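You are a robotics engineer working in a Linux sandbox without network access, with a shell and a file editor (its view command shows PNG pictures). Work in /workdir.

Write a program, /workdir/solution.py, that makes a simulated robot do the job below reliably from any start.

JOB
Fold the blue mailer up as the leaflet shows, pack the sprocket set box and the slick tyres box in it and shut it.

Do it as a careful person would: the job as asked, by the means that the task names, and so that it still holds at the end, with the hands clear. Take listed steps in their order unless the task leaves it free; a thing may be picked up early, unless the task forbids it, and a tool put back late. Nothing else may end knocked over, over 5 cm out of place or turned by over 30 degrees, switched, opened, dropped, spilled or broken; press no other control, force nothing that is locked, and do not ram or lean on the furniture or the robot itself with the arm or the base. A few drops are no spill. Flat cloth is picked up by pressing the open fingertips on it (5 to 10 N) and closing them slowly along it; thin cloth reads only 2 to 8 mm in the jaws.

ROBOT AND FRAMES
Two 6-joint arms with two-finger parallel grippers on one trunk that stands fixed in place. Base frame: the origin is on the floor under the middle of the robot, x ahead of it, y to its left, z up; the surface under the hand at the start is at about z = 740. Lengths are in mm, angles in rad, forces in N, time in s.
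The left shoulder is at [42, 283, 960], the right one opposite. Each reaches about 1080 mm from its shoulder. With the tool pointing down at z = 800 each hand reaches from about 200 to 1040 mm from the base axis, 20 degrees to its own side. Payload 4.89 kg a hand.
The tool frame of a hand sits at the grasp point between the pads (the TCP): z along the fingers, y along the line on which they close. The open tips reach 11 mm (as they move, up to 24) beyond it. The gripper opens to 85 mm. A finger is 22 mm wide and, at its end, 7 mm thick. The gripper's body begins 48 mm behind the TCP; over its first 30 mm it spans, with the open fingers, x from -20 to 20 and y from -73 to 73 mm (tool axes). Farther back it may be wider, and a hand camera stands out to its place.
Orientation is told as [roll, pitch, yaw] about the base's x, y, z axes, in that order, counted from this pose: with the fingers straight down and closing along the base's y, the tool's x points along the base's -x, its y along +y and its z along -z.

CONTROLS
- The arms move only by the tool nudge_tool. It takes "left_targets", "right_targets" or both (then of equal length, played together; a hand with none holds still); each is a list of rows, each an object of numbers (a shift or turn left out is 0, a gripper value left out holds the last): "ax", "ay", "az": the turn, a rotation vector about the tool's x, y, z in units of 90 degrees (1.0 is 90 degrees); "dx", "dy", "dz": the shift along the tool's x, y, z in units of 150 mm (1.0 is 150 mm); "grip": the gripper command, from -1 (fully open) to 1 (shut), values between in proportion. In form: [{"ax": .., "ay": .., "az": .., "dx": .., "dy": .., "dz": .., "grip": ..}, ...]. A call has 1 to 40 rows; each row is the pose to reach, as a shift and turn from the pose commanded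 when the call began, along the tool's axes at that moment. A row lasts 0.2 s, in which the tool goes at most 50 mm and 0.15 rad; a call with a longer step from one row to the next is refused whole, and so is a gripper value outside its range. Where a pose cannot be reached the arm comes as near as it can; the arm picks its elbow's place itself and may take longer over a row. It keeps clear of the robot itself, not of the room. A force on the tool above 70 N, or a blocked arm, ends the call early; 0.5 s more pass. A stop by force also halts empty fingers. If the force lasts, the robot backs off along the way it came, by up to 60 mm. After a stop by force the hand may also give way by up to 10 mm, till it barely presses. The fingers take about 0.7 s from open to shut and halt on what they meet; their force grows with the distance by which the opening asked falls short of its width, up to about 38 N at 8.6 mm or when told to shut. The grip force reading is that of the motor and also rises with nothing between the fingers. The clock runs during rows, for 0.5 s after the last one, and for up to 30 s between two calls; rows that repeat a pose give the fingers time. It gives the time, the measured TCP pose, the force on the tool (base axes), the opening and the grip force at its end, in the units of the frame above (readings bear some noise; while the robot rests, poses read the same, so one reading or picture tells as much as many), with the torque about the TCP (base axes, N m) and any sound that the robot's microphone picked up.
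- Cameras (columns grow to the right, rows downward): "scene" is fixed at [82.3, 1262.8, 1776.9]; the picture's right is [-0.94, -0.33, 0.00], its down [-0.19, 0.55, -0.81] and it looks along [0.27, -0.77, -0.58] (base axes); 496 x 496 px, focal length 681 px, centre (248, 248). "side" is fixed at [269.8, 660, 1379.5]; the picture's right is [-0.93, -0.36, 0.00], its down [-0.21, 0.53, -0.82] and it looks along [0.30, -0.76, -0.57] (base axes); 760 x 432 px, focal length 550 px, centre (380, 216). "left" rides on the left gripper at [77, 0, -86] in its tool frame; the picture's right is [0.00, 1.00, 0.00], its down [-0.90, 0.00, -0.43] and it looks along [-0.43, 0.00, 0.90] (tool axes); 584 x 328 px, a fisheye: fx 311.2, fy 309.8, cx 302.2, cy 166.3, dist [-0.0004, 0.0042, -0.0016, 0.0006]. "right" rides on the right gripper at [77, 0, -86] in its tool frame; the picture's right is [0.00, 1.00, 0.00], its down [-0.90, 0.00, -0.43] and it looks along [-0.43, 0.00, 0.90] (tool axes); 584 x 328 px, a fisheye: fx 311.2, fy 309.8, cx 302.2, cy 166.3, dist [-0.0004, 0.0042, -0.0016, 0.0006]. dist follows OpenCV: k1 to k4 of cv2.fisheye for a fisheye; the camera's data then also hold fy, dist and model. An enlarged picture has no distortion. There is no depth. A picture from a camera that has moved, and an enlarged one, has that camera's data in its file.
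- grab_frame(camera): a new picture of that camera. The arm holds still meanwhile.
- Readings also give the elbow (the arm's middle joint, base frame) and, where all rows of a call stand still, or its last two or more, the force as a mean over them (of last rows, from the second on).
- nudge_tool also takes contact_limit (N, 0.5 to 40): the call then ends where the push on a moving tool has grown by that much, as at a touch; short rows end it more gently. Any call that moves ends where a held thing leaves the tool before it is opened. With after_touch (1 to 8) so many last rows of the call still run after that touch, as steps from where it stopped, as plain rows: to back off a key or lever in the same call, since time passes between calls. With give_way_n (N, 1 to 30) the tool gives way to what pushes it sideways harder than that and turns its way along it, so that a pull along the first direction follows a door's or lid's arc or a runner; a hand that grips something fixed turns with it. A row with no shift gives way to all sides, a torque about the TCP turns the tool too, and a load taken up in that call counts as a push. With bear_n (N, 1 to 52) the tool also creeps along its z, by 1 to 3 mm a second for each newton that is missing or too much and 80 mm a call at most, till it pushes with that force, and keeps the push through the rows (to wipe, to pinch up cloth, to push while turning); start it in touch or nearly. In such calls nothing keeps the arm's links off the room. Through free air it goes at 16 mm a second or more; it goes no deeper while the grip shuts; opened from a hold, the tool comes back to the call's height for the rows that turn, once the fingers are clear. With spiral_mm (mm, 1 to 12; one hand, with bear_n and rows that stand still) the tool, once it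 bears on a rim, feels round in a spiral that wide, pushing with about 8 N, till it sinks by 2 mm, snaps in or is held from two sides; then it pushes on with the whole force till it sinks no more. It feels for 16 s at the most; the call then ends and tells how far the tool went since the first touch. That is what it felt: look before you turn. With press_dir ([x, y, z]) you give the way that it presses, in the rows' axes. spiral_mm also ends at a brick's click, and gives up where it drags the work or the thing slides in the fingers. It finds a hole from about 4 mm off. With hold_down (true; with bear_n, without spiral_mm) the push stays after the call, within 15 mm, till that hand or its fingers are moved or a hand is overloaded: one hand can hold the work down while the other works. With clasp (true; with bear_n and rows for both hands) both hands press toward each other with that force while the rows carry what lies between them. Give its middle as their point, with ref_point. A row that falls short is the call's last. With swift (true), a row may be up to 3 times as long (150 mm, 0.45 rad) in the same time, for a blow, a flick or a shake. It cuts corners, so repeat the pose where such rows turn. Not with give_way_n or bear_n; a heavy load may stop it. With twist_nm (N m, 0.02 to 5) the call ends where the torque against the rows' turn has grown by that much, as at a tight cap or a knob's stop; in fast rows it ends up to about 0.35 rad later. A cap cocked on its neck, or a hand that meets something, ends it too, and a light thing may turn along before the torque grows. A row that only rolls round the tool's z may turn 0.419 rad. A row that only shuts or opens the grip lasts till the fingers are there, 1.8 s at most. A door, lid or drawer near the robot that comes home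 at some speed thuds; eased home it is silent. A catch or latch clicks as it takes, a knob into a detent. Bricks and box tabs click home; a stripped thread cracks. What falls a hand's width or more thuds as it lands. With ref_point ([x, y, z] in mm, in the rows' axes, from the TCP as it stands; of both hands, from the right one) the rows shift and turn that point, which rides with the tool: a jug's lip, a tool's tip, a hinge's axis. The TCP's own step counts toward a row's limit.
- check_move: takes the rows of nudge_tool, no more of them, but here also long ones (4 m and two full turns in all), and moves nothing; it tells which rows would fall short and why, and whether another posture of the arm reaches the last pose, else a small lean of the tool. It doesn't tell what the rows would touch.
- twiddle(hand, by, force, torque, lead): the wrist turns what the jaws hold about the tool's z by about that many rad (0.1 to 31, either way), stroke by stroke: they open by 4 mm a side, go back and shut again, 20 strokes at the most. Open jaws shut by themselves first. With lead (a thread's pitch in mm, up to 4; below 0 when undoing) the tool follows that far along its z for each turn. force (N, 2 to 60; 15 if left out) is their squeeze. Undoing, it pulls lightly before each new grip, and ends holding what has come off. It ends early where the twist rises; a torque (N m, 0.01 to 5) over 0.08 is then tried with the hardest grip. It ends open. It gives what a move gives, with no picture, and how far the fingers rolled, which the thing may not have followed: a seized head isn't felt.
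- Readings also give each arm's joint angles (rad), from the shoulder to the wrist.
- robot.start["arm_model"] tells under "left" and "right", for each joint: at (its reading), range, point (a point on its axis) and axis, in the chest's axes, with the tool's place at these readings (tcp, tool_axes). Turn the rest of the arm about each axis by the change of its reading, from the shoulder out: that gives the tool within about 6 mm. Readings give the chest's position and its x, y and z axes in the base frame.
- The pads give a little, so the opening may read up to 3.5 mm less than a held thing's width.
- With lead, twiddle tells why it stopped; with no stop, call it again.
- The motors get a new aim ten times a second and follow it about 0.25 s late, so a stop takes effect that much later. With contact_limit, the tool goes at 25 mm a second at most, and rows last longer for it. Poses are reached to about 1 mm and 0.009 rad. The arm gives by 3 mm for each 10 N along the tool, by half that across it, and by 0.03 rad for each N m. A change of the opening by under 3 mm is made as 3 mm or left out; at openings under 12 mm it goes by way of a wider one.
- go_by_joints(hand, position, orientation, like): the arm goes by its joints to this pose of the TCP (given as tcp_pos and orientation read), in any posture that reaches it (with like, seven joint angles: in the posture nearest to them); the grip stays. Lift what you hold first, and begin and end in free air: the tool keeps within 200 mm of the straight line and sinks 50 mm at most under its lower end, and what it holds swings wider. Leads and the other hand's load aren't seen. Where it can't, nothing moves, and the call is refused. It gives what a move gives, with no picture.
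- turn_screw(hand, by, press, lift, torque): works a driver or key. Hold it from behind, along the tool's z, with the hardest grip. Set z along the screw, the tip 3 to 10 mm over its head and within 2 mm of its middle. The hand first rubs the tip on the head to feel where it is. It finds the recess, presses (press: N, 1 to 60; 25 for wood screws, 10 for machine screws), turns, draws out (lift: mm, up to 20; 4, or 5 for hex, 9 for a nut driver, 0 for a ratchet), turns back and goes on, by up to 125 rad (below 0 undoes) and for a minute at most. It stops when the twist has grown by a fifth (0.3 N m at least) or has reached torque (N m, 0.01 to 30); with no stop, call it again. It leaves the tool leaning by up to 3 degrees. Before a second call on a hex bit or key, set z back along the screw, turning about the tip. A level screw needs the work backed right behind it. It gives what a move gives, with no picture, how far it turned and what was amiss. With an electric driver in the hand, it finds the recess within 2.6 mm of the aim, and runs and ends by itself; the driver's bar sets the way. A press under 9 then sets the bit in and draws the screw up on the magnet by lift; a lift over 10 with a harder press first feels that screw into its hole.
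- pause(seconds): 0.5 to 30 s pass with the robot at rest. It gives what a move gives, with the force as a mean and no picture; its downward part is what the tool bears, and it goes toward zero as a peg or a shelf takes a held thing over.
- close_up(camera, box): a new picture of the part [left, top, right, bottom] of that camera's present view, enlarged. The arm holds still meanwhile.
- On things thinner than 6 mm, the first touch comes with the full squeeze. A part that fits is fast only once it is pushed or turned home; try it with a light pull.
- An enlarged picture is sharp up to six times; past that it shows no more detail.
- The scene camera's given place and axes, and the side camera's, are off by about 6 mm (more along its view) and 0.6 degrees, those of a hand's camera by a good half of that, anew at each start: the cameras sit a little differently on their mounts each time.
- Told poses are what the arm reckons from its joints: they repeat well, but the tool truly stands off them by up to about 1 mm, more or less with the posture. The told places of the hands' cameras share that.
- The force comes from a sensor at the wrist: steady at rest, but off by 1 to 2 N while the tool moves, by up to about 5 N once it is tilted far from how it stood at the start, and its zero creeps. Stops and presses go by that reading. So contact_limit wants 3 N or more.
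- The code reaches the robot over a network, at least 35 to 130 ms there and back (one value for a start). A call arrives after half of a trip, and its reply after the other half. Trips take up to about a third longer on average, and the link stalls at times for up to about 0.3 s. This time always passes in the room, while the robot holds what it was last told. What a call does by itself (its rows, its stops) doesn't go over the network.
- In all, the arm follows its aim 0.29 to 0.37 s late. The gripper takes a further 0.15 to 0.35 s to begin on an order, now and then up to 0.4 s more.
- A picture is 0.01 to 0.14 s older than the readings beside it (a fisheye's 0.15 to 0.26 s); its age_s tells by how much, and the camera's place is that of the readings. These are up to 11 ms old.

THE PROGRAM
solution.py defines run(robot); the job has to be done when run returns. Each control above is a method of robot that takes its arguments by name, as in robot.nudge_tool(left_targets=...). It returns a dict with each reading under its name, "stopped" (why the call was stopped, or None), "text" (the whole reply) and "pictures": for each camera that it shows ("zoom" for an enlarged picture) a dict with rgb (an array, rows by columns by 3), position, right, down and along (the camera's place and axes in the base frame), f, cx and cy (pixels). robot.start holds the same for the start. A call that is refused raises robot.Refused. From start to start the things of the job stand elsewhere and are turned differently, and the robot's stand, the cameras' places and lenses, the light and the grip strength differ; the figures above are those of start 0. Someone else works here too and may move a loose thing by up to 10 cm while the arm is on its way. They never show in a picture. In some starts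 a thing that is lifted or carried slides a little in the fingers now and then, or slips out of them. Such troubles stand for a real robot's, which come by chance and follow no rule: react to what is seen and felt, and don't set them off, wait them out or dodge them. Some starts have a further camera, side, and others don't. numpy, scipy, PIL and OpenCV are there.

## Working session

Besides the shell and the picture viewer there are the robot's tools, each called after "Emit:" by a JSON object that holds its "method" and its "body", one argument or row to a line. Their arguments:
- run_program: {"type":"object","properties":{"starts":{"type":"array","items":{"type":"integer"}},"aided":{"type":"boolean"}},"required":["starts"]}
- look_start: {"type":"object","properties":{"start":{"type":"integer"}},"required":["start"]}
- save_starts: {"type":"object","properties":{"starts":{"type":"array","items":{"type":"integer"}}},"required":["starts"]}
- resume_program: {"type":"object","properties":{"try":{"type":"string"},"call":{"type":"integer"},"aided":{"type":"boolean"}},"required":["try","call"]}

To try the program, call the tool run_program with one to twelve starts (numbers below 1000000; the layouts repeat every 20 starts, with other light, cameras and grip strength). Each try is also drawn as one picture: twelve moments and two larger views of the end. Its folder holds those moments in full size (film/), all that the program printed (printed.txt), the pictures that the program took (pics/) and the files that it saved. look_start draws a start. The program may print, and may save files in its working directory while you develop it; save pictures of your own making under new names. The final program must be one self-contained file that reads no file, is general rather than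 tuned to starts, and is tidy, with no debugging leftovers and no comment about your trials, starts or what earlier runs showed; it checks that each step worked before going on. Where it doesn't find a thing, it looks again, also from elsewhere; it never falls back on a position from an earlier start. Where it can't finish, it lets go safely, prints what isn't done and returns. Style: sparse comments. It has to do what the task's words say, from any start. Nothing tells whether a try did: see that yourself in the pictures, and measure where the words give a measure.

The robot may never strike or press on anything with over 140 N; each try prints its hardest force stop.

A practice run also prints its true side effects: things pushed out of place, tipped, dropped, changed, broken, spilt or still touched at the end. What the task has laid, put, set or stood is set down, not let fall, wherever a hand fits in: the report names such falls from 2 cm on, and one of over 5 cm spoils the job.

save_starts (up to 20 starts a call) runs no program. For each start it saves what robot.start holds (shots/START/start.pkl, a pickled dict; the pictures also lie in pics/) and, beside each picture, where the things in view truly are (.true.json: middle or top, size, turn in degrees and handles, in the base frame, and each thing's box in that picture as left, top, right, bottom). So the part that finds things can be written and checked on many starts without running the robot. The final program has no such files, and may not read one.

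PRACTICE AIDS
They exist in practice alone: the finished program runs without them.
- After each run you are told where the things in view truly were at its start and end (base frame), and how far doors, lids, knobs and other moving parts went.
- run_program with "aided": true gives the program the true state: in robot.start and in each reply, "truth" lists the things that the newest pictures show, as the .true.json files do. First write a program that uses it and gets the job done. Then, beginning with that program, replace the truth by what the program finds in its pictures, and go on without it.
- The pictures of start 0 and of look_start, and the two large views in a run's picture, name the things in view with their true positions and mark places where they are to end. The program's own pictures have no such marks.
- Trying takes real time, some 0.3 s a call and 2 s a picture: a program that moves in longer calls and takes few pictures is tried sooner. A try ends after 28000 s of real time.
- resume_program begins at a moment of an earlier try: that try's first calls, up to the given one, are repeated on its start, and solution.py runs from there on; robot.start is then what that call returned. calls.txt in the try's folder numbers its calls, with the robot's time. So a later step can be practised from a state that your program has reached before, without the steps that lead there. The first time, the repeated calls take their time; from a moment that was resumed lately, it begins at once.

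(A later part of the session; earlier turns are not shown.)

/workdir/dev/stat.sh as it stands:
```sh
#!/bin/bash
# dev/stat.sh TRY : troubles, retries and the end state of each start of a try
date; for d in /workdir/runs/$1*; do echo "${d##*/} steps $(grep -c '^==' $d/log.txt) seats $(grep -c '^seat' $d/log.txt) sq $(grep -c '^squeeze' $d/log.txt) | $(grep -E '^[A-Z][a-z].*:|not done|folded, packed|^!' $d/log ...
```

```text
truly, at the end (base frame, mm): blue mailer middle [536.0, -28.0, 741.0], turned -91.0 degrees; sprocket set box middle [540.0, -63.0, 752.0], turned 0.0 degrees; blue mailer inside top [540.0, -28.0, 743.0], turned -91.0 degrees; slick tyres box middle [539.0, 7.0, 752.0], turned -2.0 degrees; blue mailer right wall top middle [535.0, -108.0, 804.0], turned to 93.8 degrees (shut 90.0, open 0.0); blue mailer left wall top middle [538.0, 52.0, 804.0], turned to 93.8 degrees (shut 90.0, open 0.0); blue mailer right back ear middle [563.0, -109.0, 771.0], turned to 89.5 degrees (shut 90.0, open 0.0); blue mailer right outer wall middle [535.0, -112.0, 773.0], turned to 89.6 degrees (shut 90.0, open 0.0); blue mailer left back ear middle [566.0, 51.0, 771.0], turned to 89.9 degrees (shut 90.0, open 0.0); blue mailer left outer wall middle [538.0, 55.0, 773.0], turned to 89.6 degrees (shut 90.0, open 0.0); blue mailer right lid wing middle [537.0, -98.0, 779.0], turned to 94.2 degrees (shut 90.0, open 0.0); blue mailer left lid wing middle [539.0, 43.0, 779.0], turned to 92.2 degrees (shut 90.0, open 0.0); blue mailer right inner wall middle [535.0, -104.0, 773.0], turned to 85.6 degrees (shut 90.0, open 0.0); blue mailer left inner wall middle [538.0, 48.0, 773.0], turned to 85.6 degrees (shut 90.0, open 0.0); blue mailer right front ear middle [506.0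, -108.0, 772.0], turned to 89.4 degrees (shut 90.0, open 0.0); blue mailer left front ear middle [509.0, 53.0, 772.0], turned to 89.6 degrees (shut 90.0, open 0.0)
truly, parts that move: blue mailer left inner wall turns from 90 (shut) to 0 (open) degrees: -0 at the start, -0 to 109.9 on the way, 85.6 at the end; blue mailer left wall top turns from 90 (shut) to 0 (open) degrees: -0 at the start, -1.6 to 97.8 on the way, 93.8 at the end; blue mailer left front ear turns from 90 (shut) to 0 (open) degrees: -0 at the start, -42.1 to 156.5 on the way, 89.6 at the end; blue mailer left outer wall turns from 90 (shut) to 0 (open) degrees: -0 at the start, -0.2 to 90.4 on the way, 89.6 at the end; blue mailer right inner wall turns from 90 (shut) to 0 (open) degrees: -0 at the start, -0 to 111 on the way, 85.6 at the end; blue mailer right lid wing turns from 90 (shut) to 0 (open) degrees: 0 at the start, -0.3 to 162.5 on the way, 94.2 at the end; blue mailer right back ear turns from 90 (shut) to 0 (open) degrees: 0 at the start, -19.7 to 154.8 on the way, 89.5 at the end; blue mailer right wall top turns from 90 (shut) to 0 (open) degrees: -0 at the start, -0 to 98.6 on the way, 93.8 at the end

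start 47: the program ran to its end; ended at 547 s after 248 calls; force stops 0; side effects: none; picture: runs/038_start47/film.png
truly, at the start (base frame, mm): blue mailer middle [479.0, 65.0, 741.0], turned -67.0 degrees; sprocket set box middle [546.0, 364.0, 749.0], turned -58.0 degrees; blue mailer inside top [483.0, 67.0, 743.0], turned -67.0 degrees; slick tyres box middle [547.0, -229.0, 749.0], turned 112.0 degrees; blue mailer right inner wall middle [550.0, -105.0, 741.0], turned to -0.0 degrees (shut 90.0, open 0.0); blue mailer right wall top middle [537.0, -73.0, 741.0], turned to -0.0 degrees (shut 90.0, open 0.0); blue mailer left lid wing middle [595.0, 216.0, 741.0], turned to 0.0 degrees (shut 90.0, open 0.0); blue mailer left back ear middle [515.0, 191.0, 741.0], turned to 0.0 degrees (shut 90.0, open 0.0); blue mailer left inner wall middle [409.0, 235.0, 741.0], turned to -0.0 degrees (shut 90.0, open 0.0); blue mailer left wall top middle [422.0, 203.0, 741.0], turned to -0.0 degrees (shut 90.0, open 0.0); blue mailer right outer wall middle [524.0, -41.0, 741.0], turned to -0.0 degrees (shut 90.0, open 0.0); blue mailer left outer wall middle [435.0, 171.0, 741.0], turned to -0.0 degrees (shut 90.0, open 0.0); blue mailer right back ear middle [594.0, 2.0, 741.0], turned to 0.0 degrees (shut 90.0, open 0.0); blue mailer right front ear middle [444.0, -61.0, 741.0], turned to -0.0 degrees (shut 90.0, open 0.0); blue mailer lid middle [631.0, 128.0, 741.0], turned to -0.0 degrees (shut 90.0, open 0.0); blue mailer back wall middle [556.0, 97.0, 741.0], turned to -0.0 degrees (shut 90.0, open 0.0)
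truly, at the end (base frame, mm): blue mailer middle [459.0, 68.0, 741.0], turned -88.0 degrees; sprocket set box middle [465.0, 31.0, 752.0], turned 6.0 degrees; blue mailer inside top [463.0, 68.0, 743.0], turned -88.0 degrees; slick tyres box middle [460.0, 100.0, 752.0], turned -178.0 degrees; blue mailer left wall top middle [456.0, 148.0, 804.0], turned to 93.7 degrees (shut 90.0, open 0.0); blue mailer right wall top middle [461.0, -12.0, 804.0], turned to 93.8 degrees (shut 90.0, open 0.0); blue mailer left back ear middle [485.0, 149.0, 771.0], turned to 89.5 degrees (shut 90.0, open 0.0); blue mailer left outer wall middle [456.0, 151.0, 773.0], turned to 89.6 degrees (shut 90.0, open 0.0); blue mailer right outer wall middle [462.0, -16.0, 773.0], turned to 89.6 degrees (shut 90.0, open 0.0); blue mailer right back ear middle [490.0, -11.0, 771.0], turned to 89.8 degrees (shut 90.0, open 0.0); blue mailer left lid wing middle [458.0, 139.0, 779.0], turned to 92.6 degrees (shut 90.0, open 0.0); blue mailer right lid wing middle [463.0, -3.0, 779.0], turned to 92.3 degrees (shut 90.0, open 0.0); blue mailer left inner wall middle [457.0, 144.0, 773.0], turned to 85.6 degrees (shut 90.0, open 0.0); blue mailer right inner wall middle [461.0, -8.0, 773.0], turned to 85.6 degrees (shut 90.0, open 0.0); blue mailer right front ear middle [432.0, -13.0, 772.0], turned to 89.6 degrees (shut 90.0, open 0.0); blue mailer left front ear middle [427.0, 147.0, 772.0], turned to 89.4 degrees (shut 90.0, open 0.0)
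truly, parts that move: blue mailer right inner wall turns from 90 (shut) to 0 (open) degrees: -0 at the start, -0 to 109.7 on the way, 85.6 at the end; blue mailer right wall top turns from 90 (shut) to 0 (open) degrees: -0 at the start, -1.6 to 97.8 on the way, 93.8 at the end; blue mailer left lid wing turns from 90 (shut) to 0 (open) degrees: 0 at the start, -0.3 to 159.7 on the way, 92.6 at the end; blue mailer left back ear turns from 90 (shut) to 0 (open) degrees: 0 at the start, -18.8 to 152.4 on the way, 89.5 at the end; blue mailer left inner wall turns from 90 (shut) to 0 (open) degrees: -0 at the start, -0 to 109.3 on the way, 85.6 at the end; blue mailer left wall top turns from 90 (shut) to 0 (open) degrees: -0 at the start, -0 to 98.4 on the way, 93.7 at the end; blue mailer right outer wall turns from 90 (shut) to 0 (open) degrees: -0 at the start, -0.1 to 90.4 on the way, 89.6 at the end; blue mailer left outer wall turns from 90 (shut) to 0 (open) degrees: -0 at the start, -0 to 90.4 on the way, 89.6 at the end

start 48: the program ran to its end; ended at 527 s after 248 calls; force stops 0; side effects: none; picture: runs/038_start48/film.png
truly, at the start (base frame, mm): blue mailer middle [533.0, -76.0, 741.0], turned -116.0 degrees; sprocket set box middle [668.0, 300.0, 749.0], turned 177.0 degrees; blue mailer inside top [537.0, -78.0, 743.0], turned -116.0 degrees; slick tyres box middle [655.0, -363.0, 749.0], turned -95.0 degrees; blue mailer left inner wall middle [612.0, 90.0, 741.0], turned to -0.0 degrees (shut 90.0, open 0.0); blue mailer left front ear middle [504.0, 52.0, 741.0], turned to -0.0 degrees (shut 90.0, open 0.0); blue mailer left wall top middle [598.0, 59.0, 741.0], turned to -0.0 degrees (shut 90.0, open 0.0);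 blue mailer left outer wall middle [583.0, 28.0, 741.0], turned to -0.0 degrees (shut 90.0, open 0.0); blue mailer left back ear middle [651.0, -19.0, 741.0], turned to 0.0 degrees (shut 90.0, open 0.0); blue mailer front wall middle [458.0, -40.0, 741.0], turned to 0.0 degrees (shut 90.0, open 0.0); blue mailer right lid wing middle [640.0, -233.0, 741.0], turned to 0.0 degrees (shut 90.0, open 0.0); blue mailer right back ear middle [562.0, -204.0, 741.0], turned to 0.0 degrees (shut 90.0, open 0.0); blue mailer right inner wall middle [454.0, -242.0, 741.0], turned to -0.0 degrees (shut 90.0, open 0.0); blue mailer back wall middle [608.0, -112.0, 741.0], turned to -0.0 degrees (shut 90.0, open 0.0); blue mailer right wall top middle [468.0, -211.0, 741.0], turned to -0.0 degrees (shut 90.0, open 0.0); blue mailer left lid wing middle [722.0, -61.0, 741.0], turned to 0.0 degrees (shut 90.0, open 0.0)
truly, at the end (base frame, mm): blue mailer middle [528.0, 0.0, 741.0], turned -90.0 degrees; sprocket set box middle [531.0, -35.0, 752.0], turned -179.0 degrees; blue mailer inside top [532.0, 0.0, 743.0], turned -90.0 degrees; slick tyres box middle [530.0, 34.0, 752.0], turned 179.0 degrees; blue mailer right wall top middle [527.0, -80.0, 804.0], turned to 94.0 degrees (shut 90.0, open 0.0); blue mailer left wall top middle [528.0, 80.0, 804.0], turned to 93.6 degrees (shut 90.0, open 0.0); blue mailer right back ear middle [556.0, -80.0, 771.0], turned to 89.5 degrees (shut 90.0, open 0.0); blue mailer right outer wall middle [527.0, -83.0, 773.0], turned to 89.6 degrees (shut 90.0, open 0.0); blue mailer right lid wing middle [529.0, -70.0, 779.0], turned to 93.5 degrees (shut 90.0, open 0.0); blue mailer left back ear middle [556.0, 80.0, 771.0], turned to 89.5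 degrees (shut 90.0, open 0.0); blue mailer left outer wall middle [528.0, 84.0, 773.0], turned to 89.6 degrees (shut 90.0, open 0.0); blue mailer right inner wall middle [527.0, -76.0, 773.0], turned to 85.3 degrees (shut 90.0, open 0.0); blue mailer left lid wing middle [529.0, 71.0, 779.0], turned to 93.2 degrees (shut 90.0, open 0.0); blue mailer left inner wall middle [528.0, 77.0, 773.0], turned to 85.7 degrees (shut 90.0, open 0.0); blue mailer right front ear middle [498.0, -80.0, 772.0], turned to 89.4 degrees (shut 90.0, open 0.0); blue mailer left front ear middle [499.0, 80.0, 772.0], turned to 89.4 degrees (shut 90.0, open 0.0)
truly, parts that move: blue mailer left inner wall turns from 90 (shut) to 0 (open) degrees: -0 at the start, -0 to 109.2 on the way, 85.7 at the end; blue mailer left front ear turns from 90 (shut) to 0 (open) degrees: -0 at the start, -46.6 to 154.4 on the way, 89.4 at the end; blue mailer left wall top turns from 90 (shut) to 0 (open) degrees: -0 at the start, -1.6 to 97.7 on the way, 93.6 at the end; blue mailer left outer wall turns from 90 (shut) to 0 (open) degrees: -0 at the start, -0.1 to 90.4 on the way, 89.6 at the end; blue mailer left back ear turns from 90 (shut) to 0 (open) degrees: 0 at the start, -19.1 to 160.3 on the way, 89.5 at the end; blue mailer front wall turns from 90 (shut) to 0 (open) degrees: 0 at the start, 0 to 151.6 on the way, 89.2 at the end; blue mailer right lid wing turns from 90 (shut) to 0 (open) degrees: 0 at the start, -0.6 to 161.3 on the way, 93.5 at the end; blue mailer right back ear turns from 90 (shut) to 0 (open) degrees: 0 at the start, -19.1 to 152.5 on the way, 89.5 at the end

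start 49: the program ran to its end; ended at 545 s after 248 calls; force stops 0; side effects: none; picture: runs/038_start49/film.png
truly, at the start (base frame, mm): blue mailer middle [417.0, 36.0, 741.0], turned -96.0 degrees; sprocket set box middle [529.0, 348.0, 749.0], turned 32.0 degrees; blue mailer inside top [421.0, 36.0, 743.0], turned -96.0 degrees; slick tyres box middle [518.0, -338.0, 749.0], turned -150.0 degrees; blue mailer right lid wing middle [571.0, -75.0, 741.0], turned to 0.0 degrees (shut 90.0, open 0.0); mailer leaflet middle [837.0, -64.0, 873.0], turned -92.0 degrees; blue mailer right back ear middle [488.0, -74.0, 741.0], turned to 0.0 degrees (shut 90.0, open 0.0); blue mailer left lid wing middle [590.0, 114.0, 741.0], turned to 0.0 degrees (shut 90.0, open 0.0); blue mailer tuck flap middle [658.0, 12.0, 741.0], turned to -0.0 degrees (shut 90.0, open 0.0); blue mailer right inner wall middle [398.0, -146.0, 741.0], turned to -0.0 degrees (shut 90.0, open 0.0); blue mailer lid middle [580.0, 20.0, 741.0], turned to -0.0 degrees (shut 90.0, open 0.0); blue mailer right wall top middle [402.0, -113.0, 741.0], turned to -0.0 degrees (shut 90.0, open 0.0); blue mailer left back ear middle [508.0, 130.0, 741.0], turned to 0.0 degrees (shut 90.0, open 0.0); blue mailer right outer wall middle [405.0, -78.0, 741.0], turned to -0.0 degrees (shut 90.0, open 0.0); blue mailer left inner wall middle [435.0, 219.0, 741.0], turned to -0.0 degrees (shut 90.0, open 0.0); blue mailer back wall middle [500.0, 28.0, 741.0], turned to -0.0 degrees (shut 90.0, open 0.0)
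truly, at the end (base frame, mm): blue mailer middle [401.0, -1.0, 741.0], turned -90.0 degrees; sprocket set box middle [403.0, -36.0, 752.0], turned 0.0 degrees; blue mailer inside top [405.0, -1.0, 743.0], turned -90.0 degrees; slick tyres box middle [403.0, 33.0, 752.0], turned 179.0 degrees; blue mailer left wall top middle [401.0, 80.0, 804.0], turned to 93.3 degrees (shut 90.0, open 0.0); blue mailer right wall top middle [400.0, -81.0, 804.0], turned to 93.2 degrees (shut 90.0, open 0.0); blue mailer left back ear middle [430.0, 79.0, 771.0], turned to 89.8 degrees (shut 90.0, open 0.0); blue mailer left outer wall middle [401.0, 83.0, 773.0], turned to 89.6 degrees (shut 90.0, open 0.0); blue mailer right back ear middle [429.0, -81.0, 771.0], turned to 89.5 degrees (shut 90.0, open 0.0); blue mailer left lid wing middle [403.0, 70.0, 779.0], turned to 93.4 degrees (shut 90.0, open 0.0); blue mailer right outer wall middle [400.0, -84.0, 773.0], turned to 89.6 degrees (shut 90.0, open 0.0); blue mailer right lid wing middle [402.0, -71.0, 779.0], turned to 93.4 degrees (shut 90.0, open 0.0); blue mailer left inner wall middle [401.0, 76.0, 773.0], turned to 86.0 degrees (shut 90.0, open 0.0); blue mailer right inner wall middle [400.0, -77.0, 773.0], turned to 86.1 degrees (shut 90.0, open 0.0); blue mailer left front ear middle [372.0, 80.0, 772.0], turned to 89.7 degrees (shut 90.0, open 0.0); blue mailer right front ear middle [371.0, -81.0, 772.0], turned to 89.4 degrees (shut 90.0, open 0.0)
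truly, parts that move: blue mailer right lid wing turns from 90 (shut) to 0 (open) degrees: 0 at the start, -0.1 to 160.7 on the way, 93.4 at the end; blue mailer right back ear turns from 90 (shut) to 0 (open) degrees: 0 at the start, -17.1 to 154.2 on the way, 89.5 at the end; blue mailer left lid wing turns from 90 (shut) to 0 (open) degrees: 0 at the start, 0 to 161.1 on the way, 93.4 at the end; blue mailer tuck flap turns from 90 (shut) to 0 (open) degrees: -0 at the start, -0 to 120 on the way, 88.2 at the end; blue mailer right inner wall turns from 90 (shut) to 0 (open) degrees: -0 at the start, -0 to 109.7 on the way, 86.1 at the end; blue mailer lid turns from 90 (shut) to 0 (open) degrees: -0 at the start, -5 to 91.4 on the way, 91.4 at the end; blue mailer right wall top turns from 90 (shut) to 0 (open) degrees: -0 at the start, -0 to 98.6 on the way, 93.2 at the end; blue mailer left back ear turns from 90 (shut) to 0 (open) degrees: 0 at the start, -17.1 to 159.7 on the way, 89.8 at the end

start 50: the program ran to its end; ended at 537 s after 250 calls; force stops 0; side effects: none; picture: runs/038_start50/film.png
truly, at the start (base frame, mm): blue mailer middle [585.0, -39.0, 741.0], turned -73.0 degrees; sprocket set box middle [637.0, 231.0, 749.0], turned -15.0 degrees; blue mailer inside top [589.0, -38.0, 743.0], turned -73.0 degrees; slick tyres box middle [688.0, -467.0, 749.0], turned 73.0 degrees; blue mailer right inner wall middle [638.0, -215.0, 741.0], turned to -0.0 degrees (shut 90.0, open 0.0); blue mailer left wall top middle [541.0, 105.0, 741.0], turned to -0.0 degrees (shut 90.0, open 0.0); blue mailer left outer wall middle [551.0, 71.0, 741.0], turned to -0.0 degrees (shut 90.0, open 0.0); blue mailer left inner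 wall middle [531.0, 137.0, 741.0], turned to -0.0 degrees (shut 90.0, open 0.0); blue mailer left back ear middle [633.0, 83.0, 741.0], turned to 0.0 degrees (shut 90.0, open 0.0); blue mailer right wall top middle [628.0, -182.0, 741.0], turned to -0.0 degrees (shut 90.0, open 0.0); blue mailer left front ear middle [477.0, 36.0, 741.0], turned to -0.0 degrees (shut 90.0, open 0.0); blue mailer right outer wall middle [618.0, -149.0, 741.0], turned to -0.0 degrees (shut 90.0, open 0.0); blue mailer left lid wing middle [714.0, 100.0, 741.0], turned to 0.0 degrees (shut 90.0, open 0.0); blue mailer back wall middle [664.0, -15.0, 741.0], turned to -0.0 degrees (shut 90.0, open 0.0); blue mailer front wall middle [506.0, -63.0, 741.0], turned to 0.0 degrees (shut 90.0, open 0.0); blue mailer right front ear middle [536.0, -161.0, 741.0], turned to -0.0 degrees (shut 90.0, open 0.0)
truly, at the end (base frame, mm): blue mailer middle [559.0, -55.0, 741.0], turned -91.0 degrees; sprocket set box middle [564.0, -90.0, 752.0], turned 3.0 degrees; blue mailer inside top [563.0, -55.0, 743.0], turned -91.0 degrees; slick tyres box middle [562.0, -21.0, 752.0], turned -1.0 degrees; blue mailer left wall top middle [560.0, 25.0, 804.0], turned to 94.1 degrees (shut 90.0, open 0.0); blue mailer right wall top middle [558.0, -135.0, 804.0], turned to 93.9 degrees (shut 90.0, open 0.0); blue mailer left back ear middle [588.0, 25.0, 771.0], turned to 89.5 degrees (shut 90.0, open 0.0); blue mailer left lid wing middle [560.0, 16.0, 781.0], turned to 93.3 degrees (shut 90.0, open 0.0); blue mailer left outer wall middle [560.0, 29.0, 773.0], turned to 89.6 degrees (shut 90.0, open 0.0); blue mailer right back ear middle [586.0, -135.0, 771.0], turned to 89.9 degrees (shut 90.0, open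 0.0); blue mailer right lid wing middle [559.0, -126.0, 781.0], turned to 93.0 degrees (shut 90.0, open 0.0); blue mailer right outer wall middle [558.0, -138.0, 773.0], turned to 89.6 degrees (shut 90.0, open 0.0); blue mailer left inner wall middle [560.0, 21.0, 773.0], turned to 85.2 degrees (shut 90.0, open 0.0); blue mailer right inner wall middle [558.0, -131.0, 773.0], turned to 85.4 degrees (shut 90.0, open 0.0); blue mailer left front ear middle [530.0, 26.0, 772.0], turned to 89.4 degrees (shut 90.0, open 0.0); blue mailer right front ear middle [528.0, -134.0, 772.0], turned to 89.8 degrees (shut 90.0, open 0.0)
truly, parts that move: blue mailer right inner wall turns from 90 (shut) to 0 (open) degrees: -0 at the start, -0 to 109 on the way, 85.4 at the end; blue mailer left wall top turns from 90 (shut) to 0 (open) degrees: -0 at the start, -0 to 98.6 on the way, 94.1 at the end; blue mailer left outer wall turns from 90 (shut) to 0 (open) degrees: -0 at the start, -0 to 90.4 on the way, 89.6 at the end; blue mailer left inner wall turns from 90 (shut) to 0 (open) degrees: -0 at the start, -0 to 108.4 on the way, 85.2 at the end; blue mailer left back ear turns from 90 (shut) to 0 (open) degrees: 0 at the start, -16.8 to 156.2 on the way, 89.5 at the end; blue mailer right wall top turns from 90 (shut) to 0 (open) degrees: -0 at the start, -1.7 to 97.2 on the way, 93.9 at the end; blue mailer left front ear turns from 90 (shut) to 0 (open) degrees: -0 at the start, -34.4 to 156.4 on the way, 89.4 at the end; blue mailer right outer wall turns from 90 (shut) to 0 (open) degrees: -0 at the start, -0.2 to 90.5 on the way, 89.6 at the end

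start 58: the program ran to its end; ended at 557 s after 248 calls; force stops 0; side effects: none; picture: runs/038_start58/film.png
truly, at the start (base frame, mm): blue mailer middle [580.0, -79.0, 741.0], turned -115.0 degrees; sprocket set box middle [688.0, 229.0, 749.0], turned -171.0 degrees; blue mailer inside top [584.0, -81.0, 743.0], turned -115.0 degrees; slick tyres box middle [638.0, -399.0, 749.0], turned -169.0 degrees; blue mailer left inner wall middle [657.0, 88.0, 741.0], turned to -0.0 degrees (shut 90.0, open 0.0); blue mailer left wall top middle [643.0, 57.0, 741.0], turned to -0.0 degrees (shut 90.0, open 0.0); blue mailer left front ear middle [549.0, 48.0, 741.0], turned to -0.0 degrees (shut 90.0, open 0.0); blue mailer left outer wall middle [628.0, 25.0, 741.0], turned to -0.0 degrees (shut 90.0, open 0.0); blue mailer right inner wall middle [503.0, -246.0, 741.0], turned to -0.0 degrees (shut 90.0, open 0.0); blue mailer right lid wing middle [689.0, -234.0, 741.0], turned to 0.0 degrees (shut 90.0, open 0.0); blue mailer right back ear middle [611.0, -207.0, 741.0], turned to 0.0 degrees (shut 90.0, open 0.0); blue mailer right wall top middle [517.0, -215.0, 741.0], turned to -0.0 degrees (shut 90.0, open 0.0); blue mailer right outer wall middle [532.0, -184.0, 741.0], turned to -0.0 degrees (shut 90.0, open 0.0); blue mailer left back ear middle [697.0, -20.0, 741.0], turned to 0.0 degrees (shut 90.0, open 0.0); blue mailer lid middle [729.0, -148.0, 741.0], turned to -0.0 degrees (shut 90.0, open 0.0); blue mailer front wall middle [505.0, -45.0, 741.0], turned to 0.0 degrees (shut 90.0, open 0.0)
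truly, at the end (base frame, mm): blue mailer middle [568.0, -50.0, 741.0], turned -90.0 degrees; sprocket set box middle [572.0, -84.0, 752.0], turned -179.0 degrees; blue mailer inside top [572.0, -50.0, 743.0], turned -90.0 degrees; slick tyres box middle [569.0, -15.0, 752.0], turned -180.0 degrees; blue mailer right wall top middle [568.0, -130.0, 804.0], turned to 93.8 degrees (shut 90.0, open 0.0); blue mailer left wall top middle [569.0, 30.0, 804.0], turned to 93.8 degrees (shut 90.0, open 0.0); blue mailer right back ear middle [596.0, -130.0, 771.0], turned to 89.5 degrees (shut 90.0, open 0.0); blue mailer right outer wall middle [568.0, -133.0, 773.0], turned to 89.6 degrees (shut 90.0, open 0.0); blue mailer right lid wing middle [569.0, -120.0, 779.0], turned to 95.2 degrees (shut 90.0, open 0.0); blue mailer left back ear middle [597.0, 30.0, 771.0], turned to 89.5 degrees (shut 90.0, open 0.0); blue mailer left outer wall middle [569.0, 34.0, 773.0], turned to 89.6 degrees (shut 90.0, open 0.0); blue mailer left lid wing middle [570.0, 21.0, 779.0], turned to 93.1 degrees (shut 90.0, open 0.0); blue mailer right inner wall middle [568.0, -126.0, 773.0], turned to 85.5 degrees (shut 90.0, open 0.0); blue mailer left inner wall middle [569.0, 27.0, 773.0], turned to 85.5 degrees (shut 90.0, open 0.0); blue mailer right front ear middle [539.0, -130.0, 772.0], turned to 89.4 degrees (shut 90.0, open 0.0); blue mailer left front ear middle [539.0, 30.0, 772.0], turned to 89.6 degrees (shut 90.0, open 0.0)
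truly, parts that move: blue mailer left inner wall turns from 90 (shut) to 0 (open) degrees: -0 at the start, -0 to 108.9 on the way, 85.5 at the end; blue mailer left wall top turns from 90 (shut) to 0 (open) degrees: -0 at the start, -1.6 to 97.3 on the way, 93.8 at the end; blue mailer left front ear turns from 90 (shut) to 0 (open) degrees: -0 at the start, -31.8 to 157.4 on the way, 89.6 at the end; blue mailer left outer wall turns from 90 (shut) to 0 (open) degrees: -0 at the start, -0 to 90.4 on the way, 89.6 at the end; blue mailer right inner wall turns from 90 (shut) to 0 (open) degrees: -0 at the start, -0 to 108.2 on the way, 85.5 at the end; blue mailer right lid wing turns from 90 (shut) to 0 (open) degrees: 0 at the start, -0.4 to 163.8 on the way, 95.2 at the end; blue mailer right back ear turns from 90 (shut) to 0 (open) degrees: 0 at the start, -17.7 to 155 on the way, 89.5 at the end; blue mailer right wall top turns from 90 (shut) to 0 (open) degrees: -0 at the start, -0 to 98.3 on the way, 93.8 at the end

start 59: the program ran to its end; ended at 538 s after 248 calls; force stops 0; side effects: none; picture: runs/038_start59/film.png
truly, at the start (base frame, mm): blue mailer middle [593.0, -15.0, 741.0], turned -77.0 degrees; sprocket set box middle [591.0, 337.0, 749.0], turned 44.0 degrees; blue mailer inside top [597.0, -14.0, 743.0], turned -77.0 degrees; slick tyres box middle [663.0, -271.0, 749.0], turned 165.0 degrees; blue mailer left inner wall middle [552.0, 164.0, 741.0], turned to -0.0 degrees (shut 90.0, open 0.0); blue mailer right inner wall middle [634.0, -194.0, 741.0], turned to -0.0 degrees (shut 90.0, open 0.0); blue mailer left wall top middle [560.0, 131.0, 741.0], turned to -0.0 degrees (shut 90.0, open 0.0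); blue mailer right wall top middle [626.0, -161.0, 741.0], turned to -0.0 degrees (shut 90.0, open 0.0); blue mailer right outer wall middle [618.0, -127.0, 741.0], turned to -0.0 degrees (shut 90.0, open 0.0); blue mailer right back ear middle [695.0, -97.0, 741.0], turned to 0.0 degrees (shut 90.0, open 0.0); blue mailer left outer wall middle [568.0, 97.0, 741.0], turned to -0.0 degrees (shut 90.0, open 0.0); blue mailer left back ear middle [650.0, 103.0, 741.0], turned to 0.0 degrees (shut 90.0, open 0.0); blue mailer right front ear middle [536.0, -133.0, 741.0], turned to -0.0 degrees (shut 90.0, open 0.0); blue mailer right lid wing middle [774.0, -71.0, 741.0], turned to 0.0 degrees (shut 90.0, open 0.0); blue mailer left front ear middle [491.0, 67.0, 741.0], turned to -0.0 degrees (shut 90.0, open 0.0); blue mailer left lid wing middle [732.0, 114.0, 741.0], turned to 0.0 degrees (shut 90.0, open 0.0)
truly, at the end (base frame, mm): blue mailer middle [531.0, 4.0, 741.0], turned -90.0 degrees; sprocket set box middle [534.0, -30.0, 752.0], turned 1.0 degrees; blue mailer inside top [535.0, 4.0, 743.0], turned -90.0 degrees; blue mailer right wall top middle [532.0, -76.0, 804.0], turned to 93.7 degrees (shut 90.0, open 0.0); blue mailer left wall top middle [531.0, 84.0, 804.0], turned to 93.5 degrees (shut 90.0, open 0.0); blue mailer right lid wing middle [533.0, -68.0, 780.0], turned to 90.6 degrees (shut 90.0, open 0.0); blue mailer left back ear middle [559.0, 84.0, 771.0], turned to 89.5 degrees (shut 90.0, open 0.0); blue mailer right outer wall middle [532.0, -80.0, 773.0], turned to 89.6 degrees (shut 90.0, open 0.0); blue mailer left outer wall middle [531.0, 87.0, 773.0], turned to 89.6 degrees (shut 90.0, open 0.0); blue mailer left lid wing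 middle [532.0, 74.0, 780.0], turned to 93.8 degrees (shut 90.0, open 0.0); blue mailer right inner wall middle [532.0, -73.0, 773.0], turned to 85.6 degrees (shut 90.0, open 0.0); blue mailer left inner wall middle [531.0, 80.0, 773.0], turned to 85.8 degrees (shut 90.0, open 0.0); blue mailer right front ear middle [503.0, -76.0, 772.0], turned to 89.6 degrees (shut 90.0, open 0.0); blue mailer left front ear middle [502.0, 84.0, 772.0], turned to 89.4 degrees (shut 90.0, open 0.0); blue mailer lid middle [532.0, 4.0, 803.0], turned to 90.2 degrees (shut 90.0, open 0.0); blue mailer back wall middle [582.0, 4.0, 773.0], turned to 91.2 degrees (shut 90.0, open 0.0)
truly, parts that move: blue mailer left inner wall turns from 90 (shut) to 0 (open) degrees: -0 at the start, -0 to 110.6 on the way, 85.8 at the end; blue mailer right inner wall turns from 90 (shut) to 0 (open) degrees: -0 at the start, -0 to 110 on the way, 85.6 at the end; blue mailer left wall top turns from 90 (shut) to 0 (open) degrees: -0 at the start, -0 to 98.5 on the way, 93.5 at the end; blue mailer right wall top turns from 90 (shut) to 0 (open) degrees: -0 at the start, -1.1 to 97.5 on the way, 93.7 at the end; blue mailer right outer wall turns from 90 (shut) to 0 (open) degrees: -0 at the start, -0 to 90.4 on the way, 89.6 at the end; blue mailer right back ear turns from 90 (shut) to 0 (open) degrees: 0 at the start, -16.4 to 160.8 on the way, 89.5 at the end; blue mailer left outer wall turns from 90 (shut) to 0 (open) degrees: -0 at the start, -0 to 90.4 on the way, 89.6 at the end; blue mailer left back ear turns from 90 (shut) to 0 (open) degrees: 0 at the start, -16.4 to 152.5 on the way, 89.5 at the end

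start 53: the program ran to its end; ended at 549 s after 254 calls; force stops 0; side effects: none; picture: runs/038_start53/film.png
truly, at the start (base frame, mm): blue mailer middle [451.0, -15.0, 741.0], turned -83.0 degrees; sprocket set box middle [577.0, 275.0, 749.0], turned 129.0 degrees; blue mailer inside top [455.0, -14.0, 743.0], turned -83.0 degrees; slick tyres box middle [509.0, -392.0, 749.0], turned 2.0 degrees; blue mailer left back ear middle [519.0, 97.0, 741.0], turned to 0.0 degrees (shut 90.0, open 0.0); blue mailer left lid wing middle [602.0, 100.0, 741.0], turned to 0.0 degrees (shut 90.0, open 0.0); blue mailer left inner wall middle [428.0, 168.0, 741.0], turned to -0.0 degrees (shut 90.0, open 0.0); blue mailer left wall top middle [432.0, 134.0, 741.0], turned to -0.0 degrees (shut 90.0, open 0.0); blue mailer left outer wall middle [436.0, 100.0, 741.0], turned to -0.0 degrees (shut 90.0, open 0.0); blue mailer right inner wall middle [474.0, -197.0, 741.0], turned to -0.0 degrees (shut 90.0, open 0.0); blue mailer right wall top middle [470.0, -163.0, 741.0], turned to -0.0 degrees (shut 90.0, open 0.0); blue mailer back wall middle [533.0, -4.0, 741.0], turned to -0.0 degrees (shut 90.0, open 0.0); blue mailer lid middle [614.0, 6.0, 741.0], turned to -0.0 degrees (shut 90.0, open 0.0); blue mailer right outer wall middle [465.0, -129.0, 741.0], turned to -0.0 degrees (shut 90.0, open 0.0); blue mailer left front ear middle [357.0, 77.0, 741.0], turned to -0.0 degrees (shut 90.0, open 0.0); blue mailer right back ear middle [544.0, -106.0, 741.0], turned to 0.0 degrees (shut 90.0, open 0.0)
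truly, at the end (base frame, mm): blue mailer middle [439.0, -10.0, 741.0], turned -91.0 degrees; blue mailer inside top [443.0, -10.0, 743.0], turned -91.0 degrees; slick tyres box middle [443.0, 23.0, 752.0], turned -1.0 degrees; blue mailer left wall top middle [440.0, 70.0, 804.0], turned to 93.9 degrees (shut 90.0, open 0.0); blue mailer right wall top middle [438.0, -90.0, 804.0], turned to 93.9 degrees (shut 90.0, open 0.0); blue mailer right back ear middle [466.0, -90.0, 771.0], turned to 89.9 degrees (shut 90.0, open 0.0); blue mailer left back ear middle [468.0, 70.0, 771.0], turned to 89.5 degrees (shut 90.0, open 0.0); blue mailer left outer wall middle [440.0, 74.0, 773.0], turned to 89.6 degrees (shut 90.0, open 0.0); blue mailer right outer wall middle [438.0, -94.0, 773.0], turned to 89.6 degrees (shut 90.0, open 0.0); blue mailer left lid wing middle [441.0, 61.0, 779.0], turned to 93.2 degrees (shut 90.0, open 0.0); blue mailer right lid wing middle [440.0, -81.0, 779.0], turned to 93.7 degrees (shut 90.0, open 0.0); blue mailer left inner wall middle [440.0, 66.0, 773.0], turned to 85.4 degrees (shut 90.0, open 0.0); blue mailer right inner wall middle [438.0, -86.0, 773.0], turned to 85.4 degrees (shut 90.0, open 0.0); blue mailer left front ear middle [410.0, 70.0, 772.0], turned to 89.4 degrees (shut 90.0, open 0.0); blue mailer right front ear middle [409.0, -90.0, 772.0], turned to 89.6 degrees (shut 90.0, open 0.0); blue mailer lid middle [439.0, -10.0, 802.0], turned to 91.4 degrees (shut 90.0, open 0.0)
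truly, parts that move: blue mailer left back ear turns from 90 (shut) to 0 (open) degrees: 0 at the start, -17.3 to 151.4 on the way, 89.5 at the end; blue mailer left lid wing turns from 90 (shut) to 0 (open) degrees: 0 at the start, -0.3 to 160.7 on the way, 93.2 at the end; blue mailer left inner wall turns from 90 (shut) to 0 (open) degrees: -0 at the start, -0 to 110.3 on the way, 85.4 at the end; blue mailer left wall top turns from 90 (shut) to 0 (open) degrees: -0 at the start, -0 to 98.3 on the way, 93.9 at the end; blue mailer left outer wall turns from 90 (shut) to 0 (open) degrees: -0 at the start, -0 to 90.4 on the way, 89.6 at the end; blue mailer right inner wall turns from 90 (shut) to 0 (open) degrees: -0 at the start, -0 to 109.9 on the way, 85.4 at the end; blue mailer right wall top turns from 90 (shut) to 0 (open) degrees: -0 at the start, -1.3 to 97.9 on the way, 93.9 at the end; blue mailer back wall turns from 90 (shut) to 0 (open) degrees: -0 at the start, -0 to 144.2 on the way, 91.2 at the end

start 35: the program ran to its end; ended at 530 s after 248 calls; force stops 0; side effects: none; picture: runs/038_start35/film.png
truly, at the start (base frame, mm): blue mailer middle [438.0, 1.0, 741.0], turned 146.0 degrees; sprocket set box middle [528.0, 299.0, 749.0], turned 174.0 degrees; blue mailer inside top [436.0, -3.0, 743.0], turned 146.0 degrees; slick tyres box middle [517.0, -342.0, 749.0], turned 87.0 degrees; blue mailer left inner wall middle [590.0, -102.0, 741.0], turned to -0.0 degrees (shut 90.0, open 0.0); blue mailer left wall top middle [562.0, -83.0, 741.0], turned to -0.0 degrees (shut 90.0, open 0.0); blue mailer left back ear middle [478.0, -124.0, 741.0], turned to 0.0 degrees (shut 90.0, open 0.0); blue mailer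 left outer wall middle [533.0, -64.0, 741.0], turned to -0.0 degrees (shut 90.0, open 0.0); blue mailer left lid wing middle [425.0, -189.0, 741.0], turned to 0.0 degrees (shut 90.0, open 0.0); blue mailer front wall middle [484.0, 69.0, 741.0], turned to 0.0 degrees (shut 90.0, open 0.0); blue mailer right front ear middle [399.0, 125.0, 741.0], turned to -0.0 degrees (shut 90.0, open 0.0); blue mailer left front ear middle [569.0, 11.0, 741.0], turned to -0.0 degrees (shut 90.0, open 0.0); blue mailer back wall middle [392.0, -68.0, 741.0], turned to -0.0 degrees (shut 90.0, open 0.0); blue mailer lid middle [346.0, -136.0, 741.0], turned to -0.0 degrees (shut 90.0, open 0.0); blue mailer right outer wall middle [343.0, 65.0, 741.0], turned to -0.0 degrees (shut 90.0, open 0.0); blue mailer right wall top middle [314.0, 84.0, 741.0], turned to -0.0 degrees (shut 90.0, open 0.0)
truly, at the end (base frame, mm): blue mailer middle [423.0, 2.0, 741.0], turned -93.0 degrees; sprocket set box middle [424.0, -33.0, 752.0], turned 177.0 degrees; blue mailer inside top [427.0, 1.0, 743.0], turned -93.0 degrees; slick tyres box middle [426.0, 37.0, 752.0], turned -2.0 degrees; blue mailer right wall top middle [419.0, -79.0, 804.0], turned to 93.3 degrees (shut 90.0, open 0.0); blue mailer left wall top middle [426.0, 82.0, 804.0], turned to 94.0 degrees (shut 90.0, open 0.0); blue mailer right back ear middle [447.0, -80.0, 771.0], turned to 89.5 degrees (shut 90.0, open 0.0); blue mailer right outer wall middle [418.0, -82.0, 773.0], turned to 89.6 degrees (shut 90.0, open 0.0); blue mailer left outer wall middle [427.0, 85.0, 773.0], turned to 89.6 degrees (shut 90.0, open 0.0); blue mailer right lid wing middle [421.0, -69.0, 779.0], turned to 92.8 degrees (shut 90.0, open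 0.0); blue mailer left back ear middle [455.0, 80.0, 771.0], turned to 89.8 degrees (shut 90.0, open 0.0); blue mailer left lid wing middle [427.0, 72.0, 779.0], turned to 93.5 degrees (shut 90.0, open 0.0); blue mailer right inner wall middle [419.0, -75.0, 773.0], turned to 86.0 degrees (shut 90.0, open 0.0); blue mailer left inner wall middle [426.0, 78.0, 773.0], turned to 85.3 degrees (shut 90.0, open 0.0); blue mailer left front ear middle [397.0, 83.0, 772.0], turned to 89.8 degrees (shut 90.0, open 0.0); blue mailer right front ear middle [389.0, -77.0, 772.0], turned to 89.4 degrees (shut 90.0, open 0.0)
truly, parts that move: blue mailer left inner wall turns from 90 (shut) to 0 (open) degrees: -0 at the start, -0 to 108.7 on the way, 85.3 at the end; blue mailer left wall top turns from 90 (shut) to 0 (open) degrees: -0 at the start, -1.4 to 97.4 on the way, 94 at the end; blue mailer left back ear turns from 90 (shut) to 0 (open) degrees: 0 at the start, -18.5 to 159.7 on the way, 89.8 at the end; blue mailer left outer wall turns from 90 (shut) to 0 (open) degrees: -0 at the start, -0 to 90.5 on the way, 89.6 at the end; blue mailer left lid wing turns from 90 (shut) to 0 (open) degrees: 0 at the start, -0.5 to 160.9 on the way, 93.5 at the end; blue mailer front wall turns from 90 (shut) to 0 (open) degrees: 0 at the start, 0 to 151.7 on the way, 89.2 at the end; blue mailer right front ear turns from 90 (shut) to 0 (open) degrees: -0 at the start, -46.6 to 155.5 on the way, 89.4 at the end; blue mailer left front ear turns from 90 (shut) to 0 (open) degrees: -0 at the start, -46.6 to 158.7 on the way, 89.8 at the end

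start 31: the program ran to its end; ended at 532 s after 250 calls; force stops 0; side effects: none; picture: runs/038_start31/film.png
truly, at the start (base frame, mm): blue mailer middle [461.0, 38.0, 741.0], turned 175.0 degrees; sprocket set box middle [449.0, 312.0, 749.0], turned -26.0 degrees; blue mailer inside top [461.0, 34.0, 743.0], turned 175.0 degrees; slick tyres box middle [523.0, -304.0, 749.0], turned 178.0 degrees; blue mailer left lid wing middle [540.0, -135.0, 741.0], turned to 0.0 degrees (shut 90.0, open 0.0); blue mailer left front ear middle [571.0, 109.0, 741.0], turned to -0.0 degrees (shut 90.0, open 0.0); mailer leaflet middle [840.0, -20.0, 873.0], turned -90.0 degrees; blue mailer front wall middle [469.0, 120.0, 741.0], turned to 0.0 degrees (shut 90.0, open 0.0); blue mailer tuck flap middle [438.0, -203.0, 741.0], turned to -0.0 degrees (shut 90.0, open 0.0); blue mailer left wall top middle [610.0, 24.0, 741.0], turned to -0.0 degrees (shut 90.0, open 0.0); blue mailer left inner wall middle [644.0, 20.0, 741.0], turned to -0.0 degrees (shut 90.0, open 0.0); blue mailer left back ear middle [555.0, -53.0, 741.0], turned to 0.0 degrees (shut 90.0, open 0.0); blue mailer left outer wall middle [576.0, 27.0, 741.0], turned to -0.0 degrees (shut 90.0, open 0.0); blue mailer lid middle [445.0, -126.0, 741.0], turned to -0.0 degrees (shut 90.0, open 0.0); orange club t-shirt middle [615.0, -634.0, 773.0], its own corners (two of the hem, then the upper outer ends) [[549.0, -637.0, 741.0], [605.0, -639.0, 741.0], [643.0, -733.0, 741.0], [557.0, -556.0, 746.0]], the middle of its top edge [697.0, -640.0, 742.0], 20% lying open; blue mailer right front ear middle [367.0, 129.0, 741.0], turned to -0.0 degrees (shut 90.0, open 0.0)
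truly, at the end (base frame, mm): blue mailer middle [411.0, -25.0, 741.0], turned -90.0 degrees; sprocket set box middle [414.0, -58.0, 752.0], turned 1.0 degrees; blue mailer inside top [415.0, -25.0, 743.0], turned -90.0 degrees; slick tyres box middle [415.0, 11.0, 752.0], turned -179.0 degrees; blue mailer right wall top middle [411.0, -106.0, 804.0], turned to 93.7 degrees (shut 90.0, open 0.0); blue mailer left wall top middle [410.0, 55.0, 804.0], turned to 93.8 degrees (shut 90.0, open 0.0); blue mailer right back ear middle [440.0, -105.0, 771.0], turned to 89.5 degrees (shut 90.0, open 0.0); blue mailer right outer wall middle [411.0, -109.0, 773.0], turned to 89.6 degrees (shut 90.0, open 0.0); blue mailer right lid wing middle [413.0, -95.0, 780.0], turned to 95.1 degrees (shut 90.0, open 0.0); blue mailer left back ear middle [438.0, 55.0, 771.0], turned to 89.5 degrees (shut 90.0, open 0.0); blue mailer right inner wall middle [411.0, -102.0, 773.0], turned to 85.6 degrees (shut 90.0, open 0.0); blue mailer left outer wall middle [410.0, 58.0, 773.0], turned to 89.6 degrees (shut 90.0, open 0.0); blue mailer left lid wing middle [412.0, 45.0, 780.0], turned to 93.0 degrees (shut 90.0, open 0.0); blue mailer left inner wall middle [410.0, 51.0, 773.0], turned to 85.6 degrees (shut 90.0, open 0.0); blue mailer right front ear middle [382.0, -106.0, 772.0], turned to 89.4 degrees (shut 90.0, open 0.0); blue mailer left front ear middle [381.0, 55.0, 772.0], turned to 89.6 degrees (shut 90.0, open 0.0)
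truly, parts that move: blue mailer left lid wing turns from 90 (shut) to 0 (open) degrees: 0 at the start, 0 to 160.5 on the way, 93 at the end; blue mailer left front ear turns from 90 (shut) to 0 (open) degrees: -0 at the start, -46.5 to 157.6 on the way, 89.6 at the end; blue mailer front wall turns from 90 (shut) to 0 (open) degrees: 0 at the start, 0 to 151.6 on the way, 89.2 at the end; blue mailer tuck flap turns from 90 (shut) to 0 (open) degrees: -0 at the start, -0 to 121.1 on the way, 88.5 at the end; blue mailer left wall top turns from 90 (shut) to 0 (open) degrees: -0 at the start, -1.7 to 97.7 on the way, 93.8 at the end; blue mailer left inner wall turns from 90 (shut) to 0 (open) degrees: -0 at the start, -0 to 108.3 on the way, 85.6 at the end; blue mailer left back ear turns from 90 (shut) to 0 (open) degrees: 0 at the start, -19.1 to 159.4 on the way, 89.5 at the end; blue mailer left outer wall turns from 90 (shut) to 0 (open) degrees: -0 at the start, -0.2 to 90.4 on the way, 89.6 at the end
```

```bash
cd /workdir; dev/stat.sh 038
```

```text
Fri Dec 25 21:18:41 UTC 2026
038_start31 steps 12 seats 2 sq 3 | OK| 
038_start35 steps 12 seats 2 sq 2 | OK| 
038_start43 steps 12 seats 2 sq 2 | OK| 
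038_start45 steps 12 seats 2 sq 2 | OK| 
038_start46 steps 12 seats 2 sq 2 | OK| 
038_start47 steps 12 seats 2 sq 2 | OK| 
038_start48 steps 12 seats 2 sq 2 | OK| 
038_start49 steps 12 seats 2 sq 2 | OK| 
038_start50 steps 12 seats 2 sq 2 | OK| 
038_start53 steps 12 seats 2 sq 2 | OK| 
038_start58 steps 12 seats 2 sq 2 | OK| 
038_start59 steps 12 seats 2 sq 2 | OK| 
```

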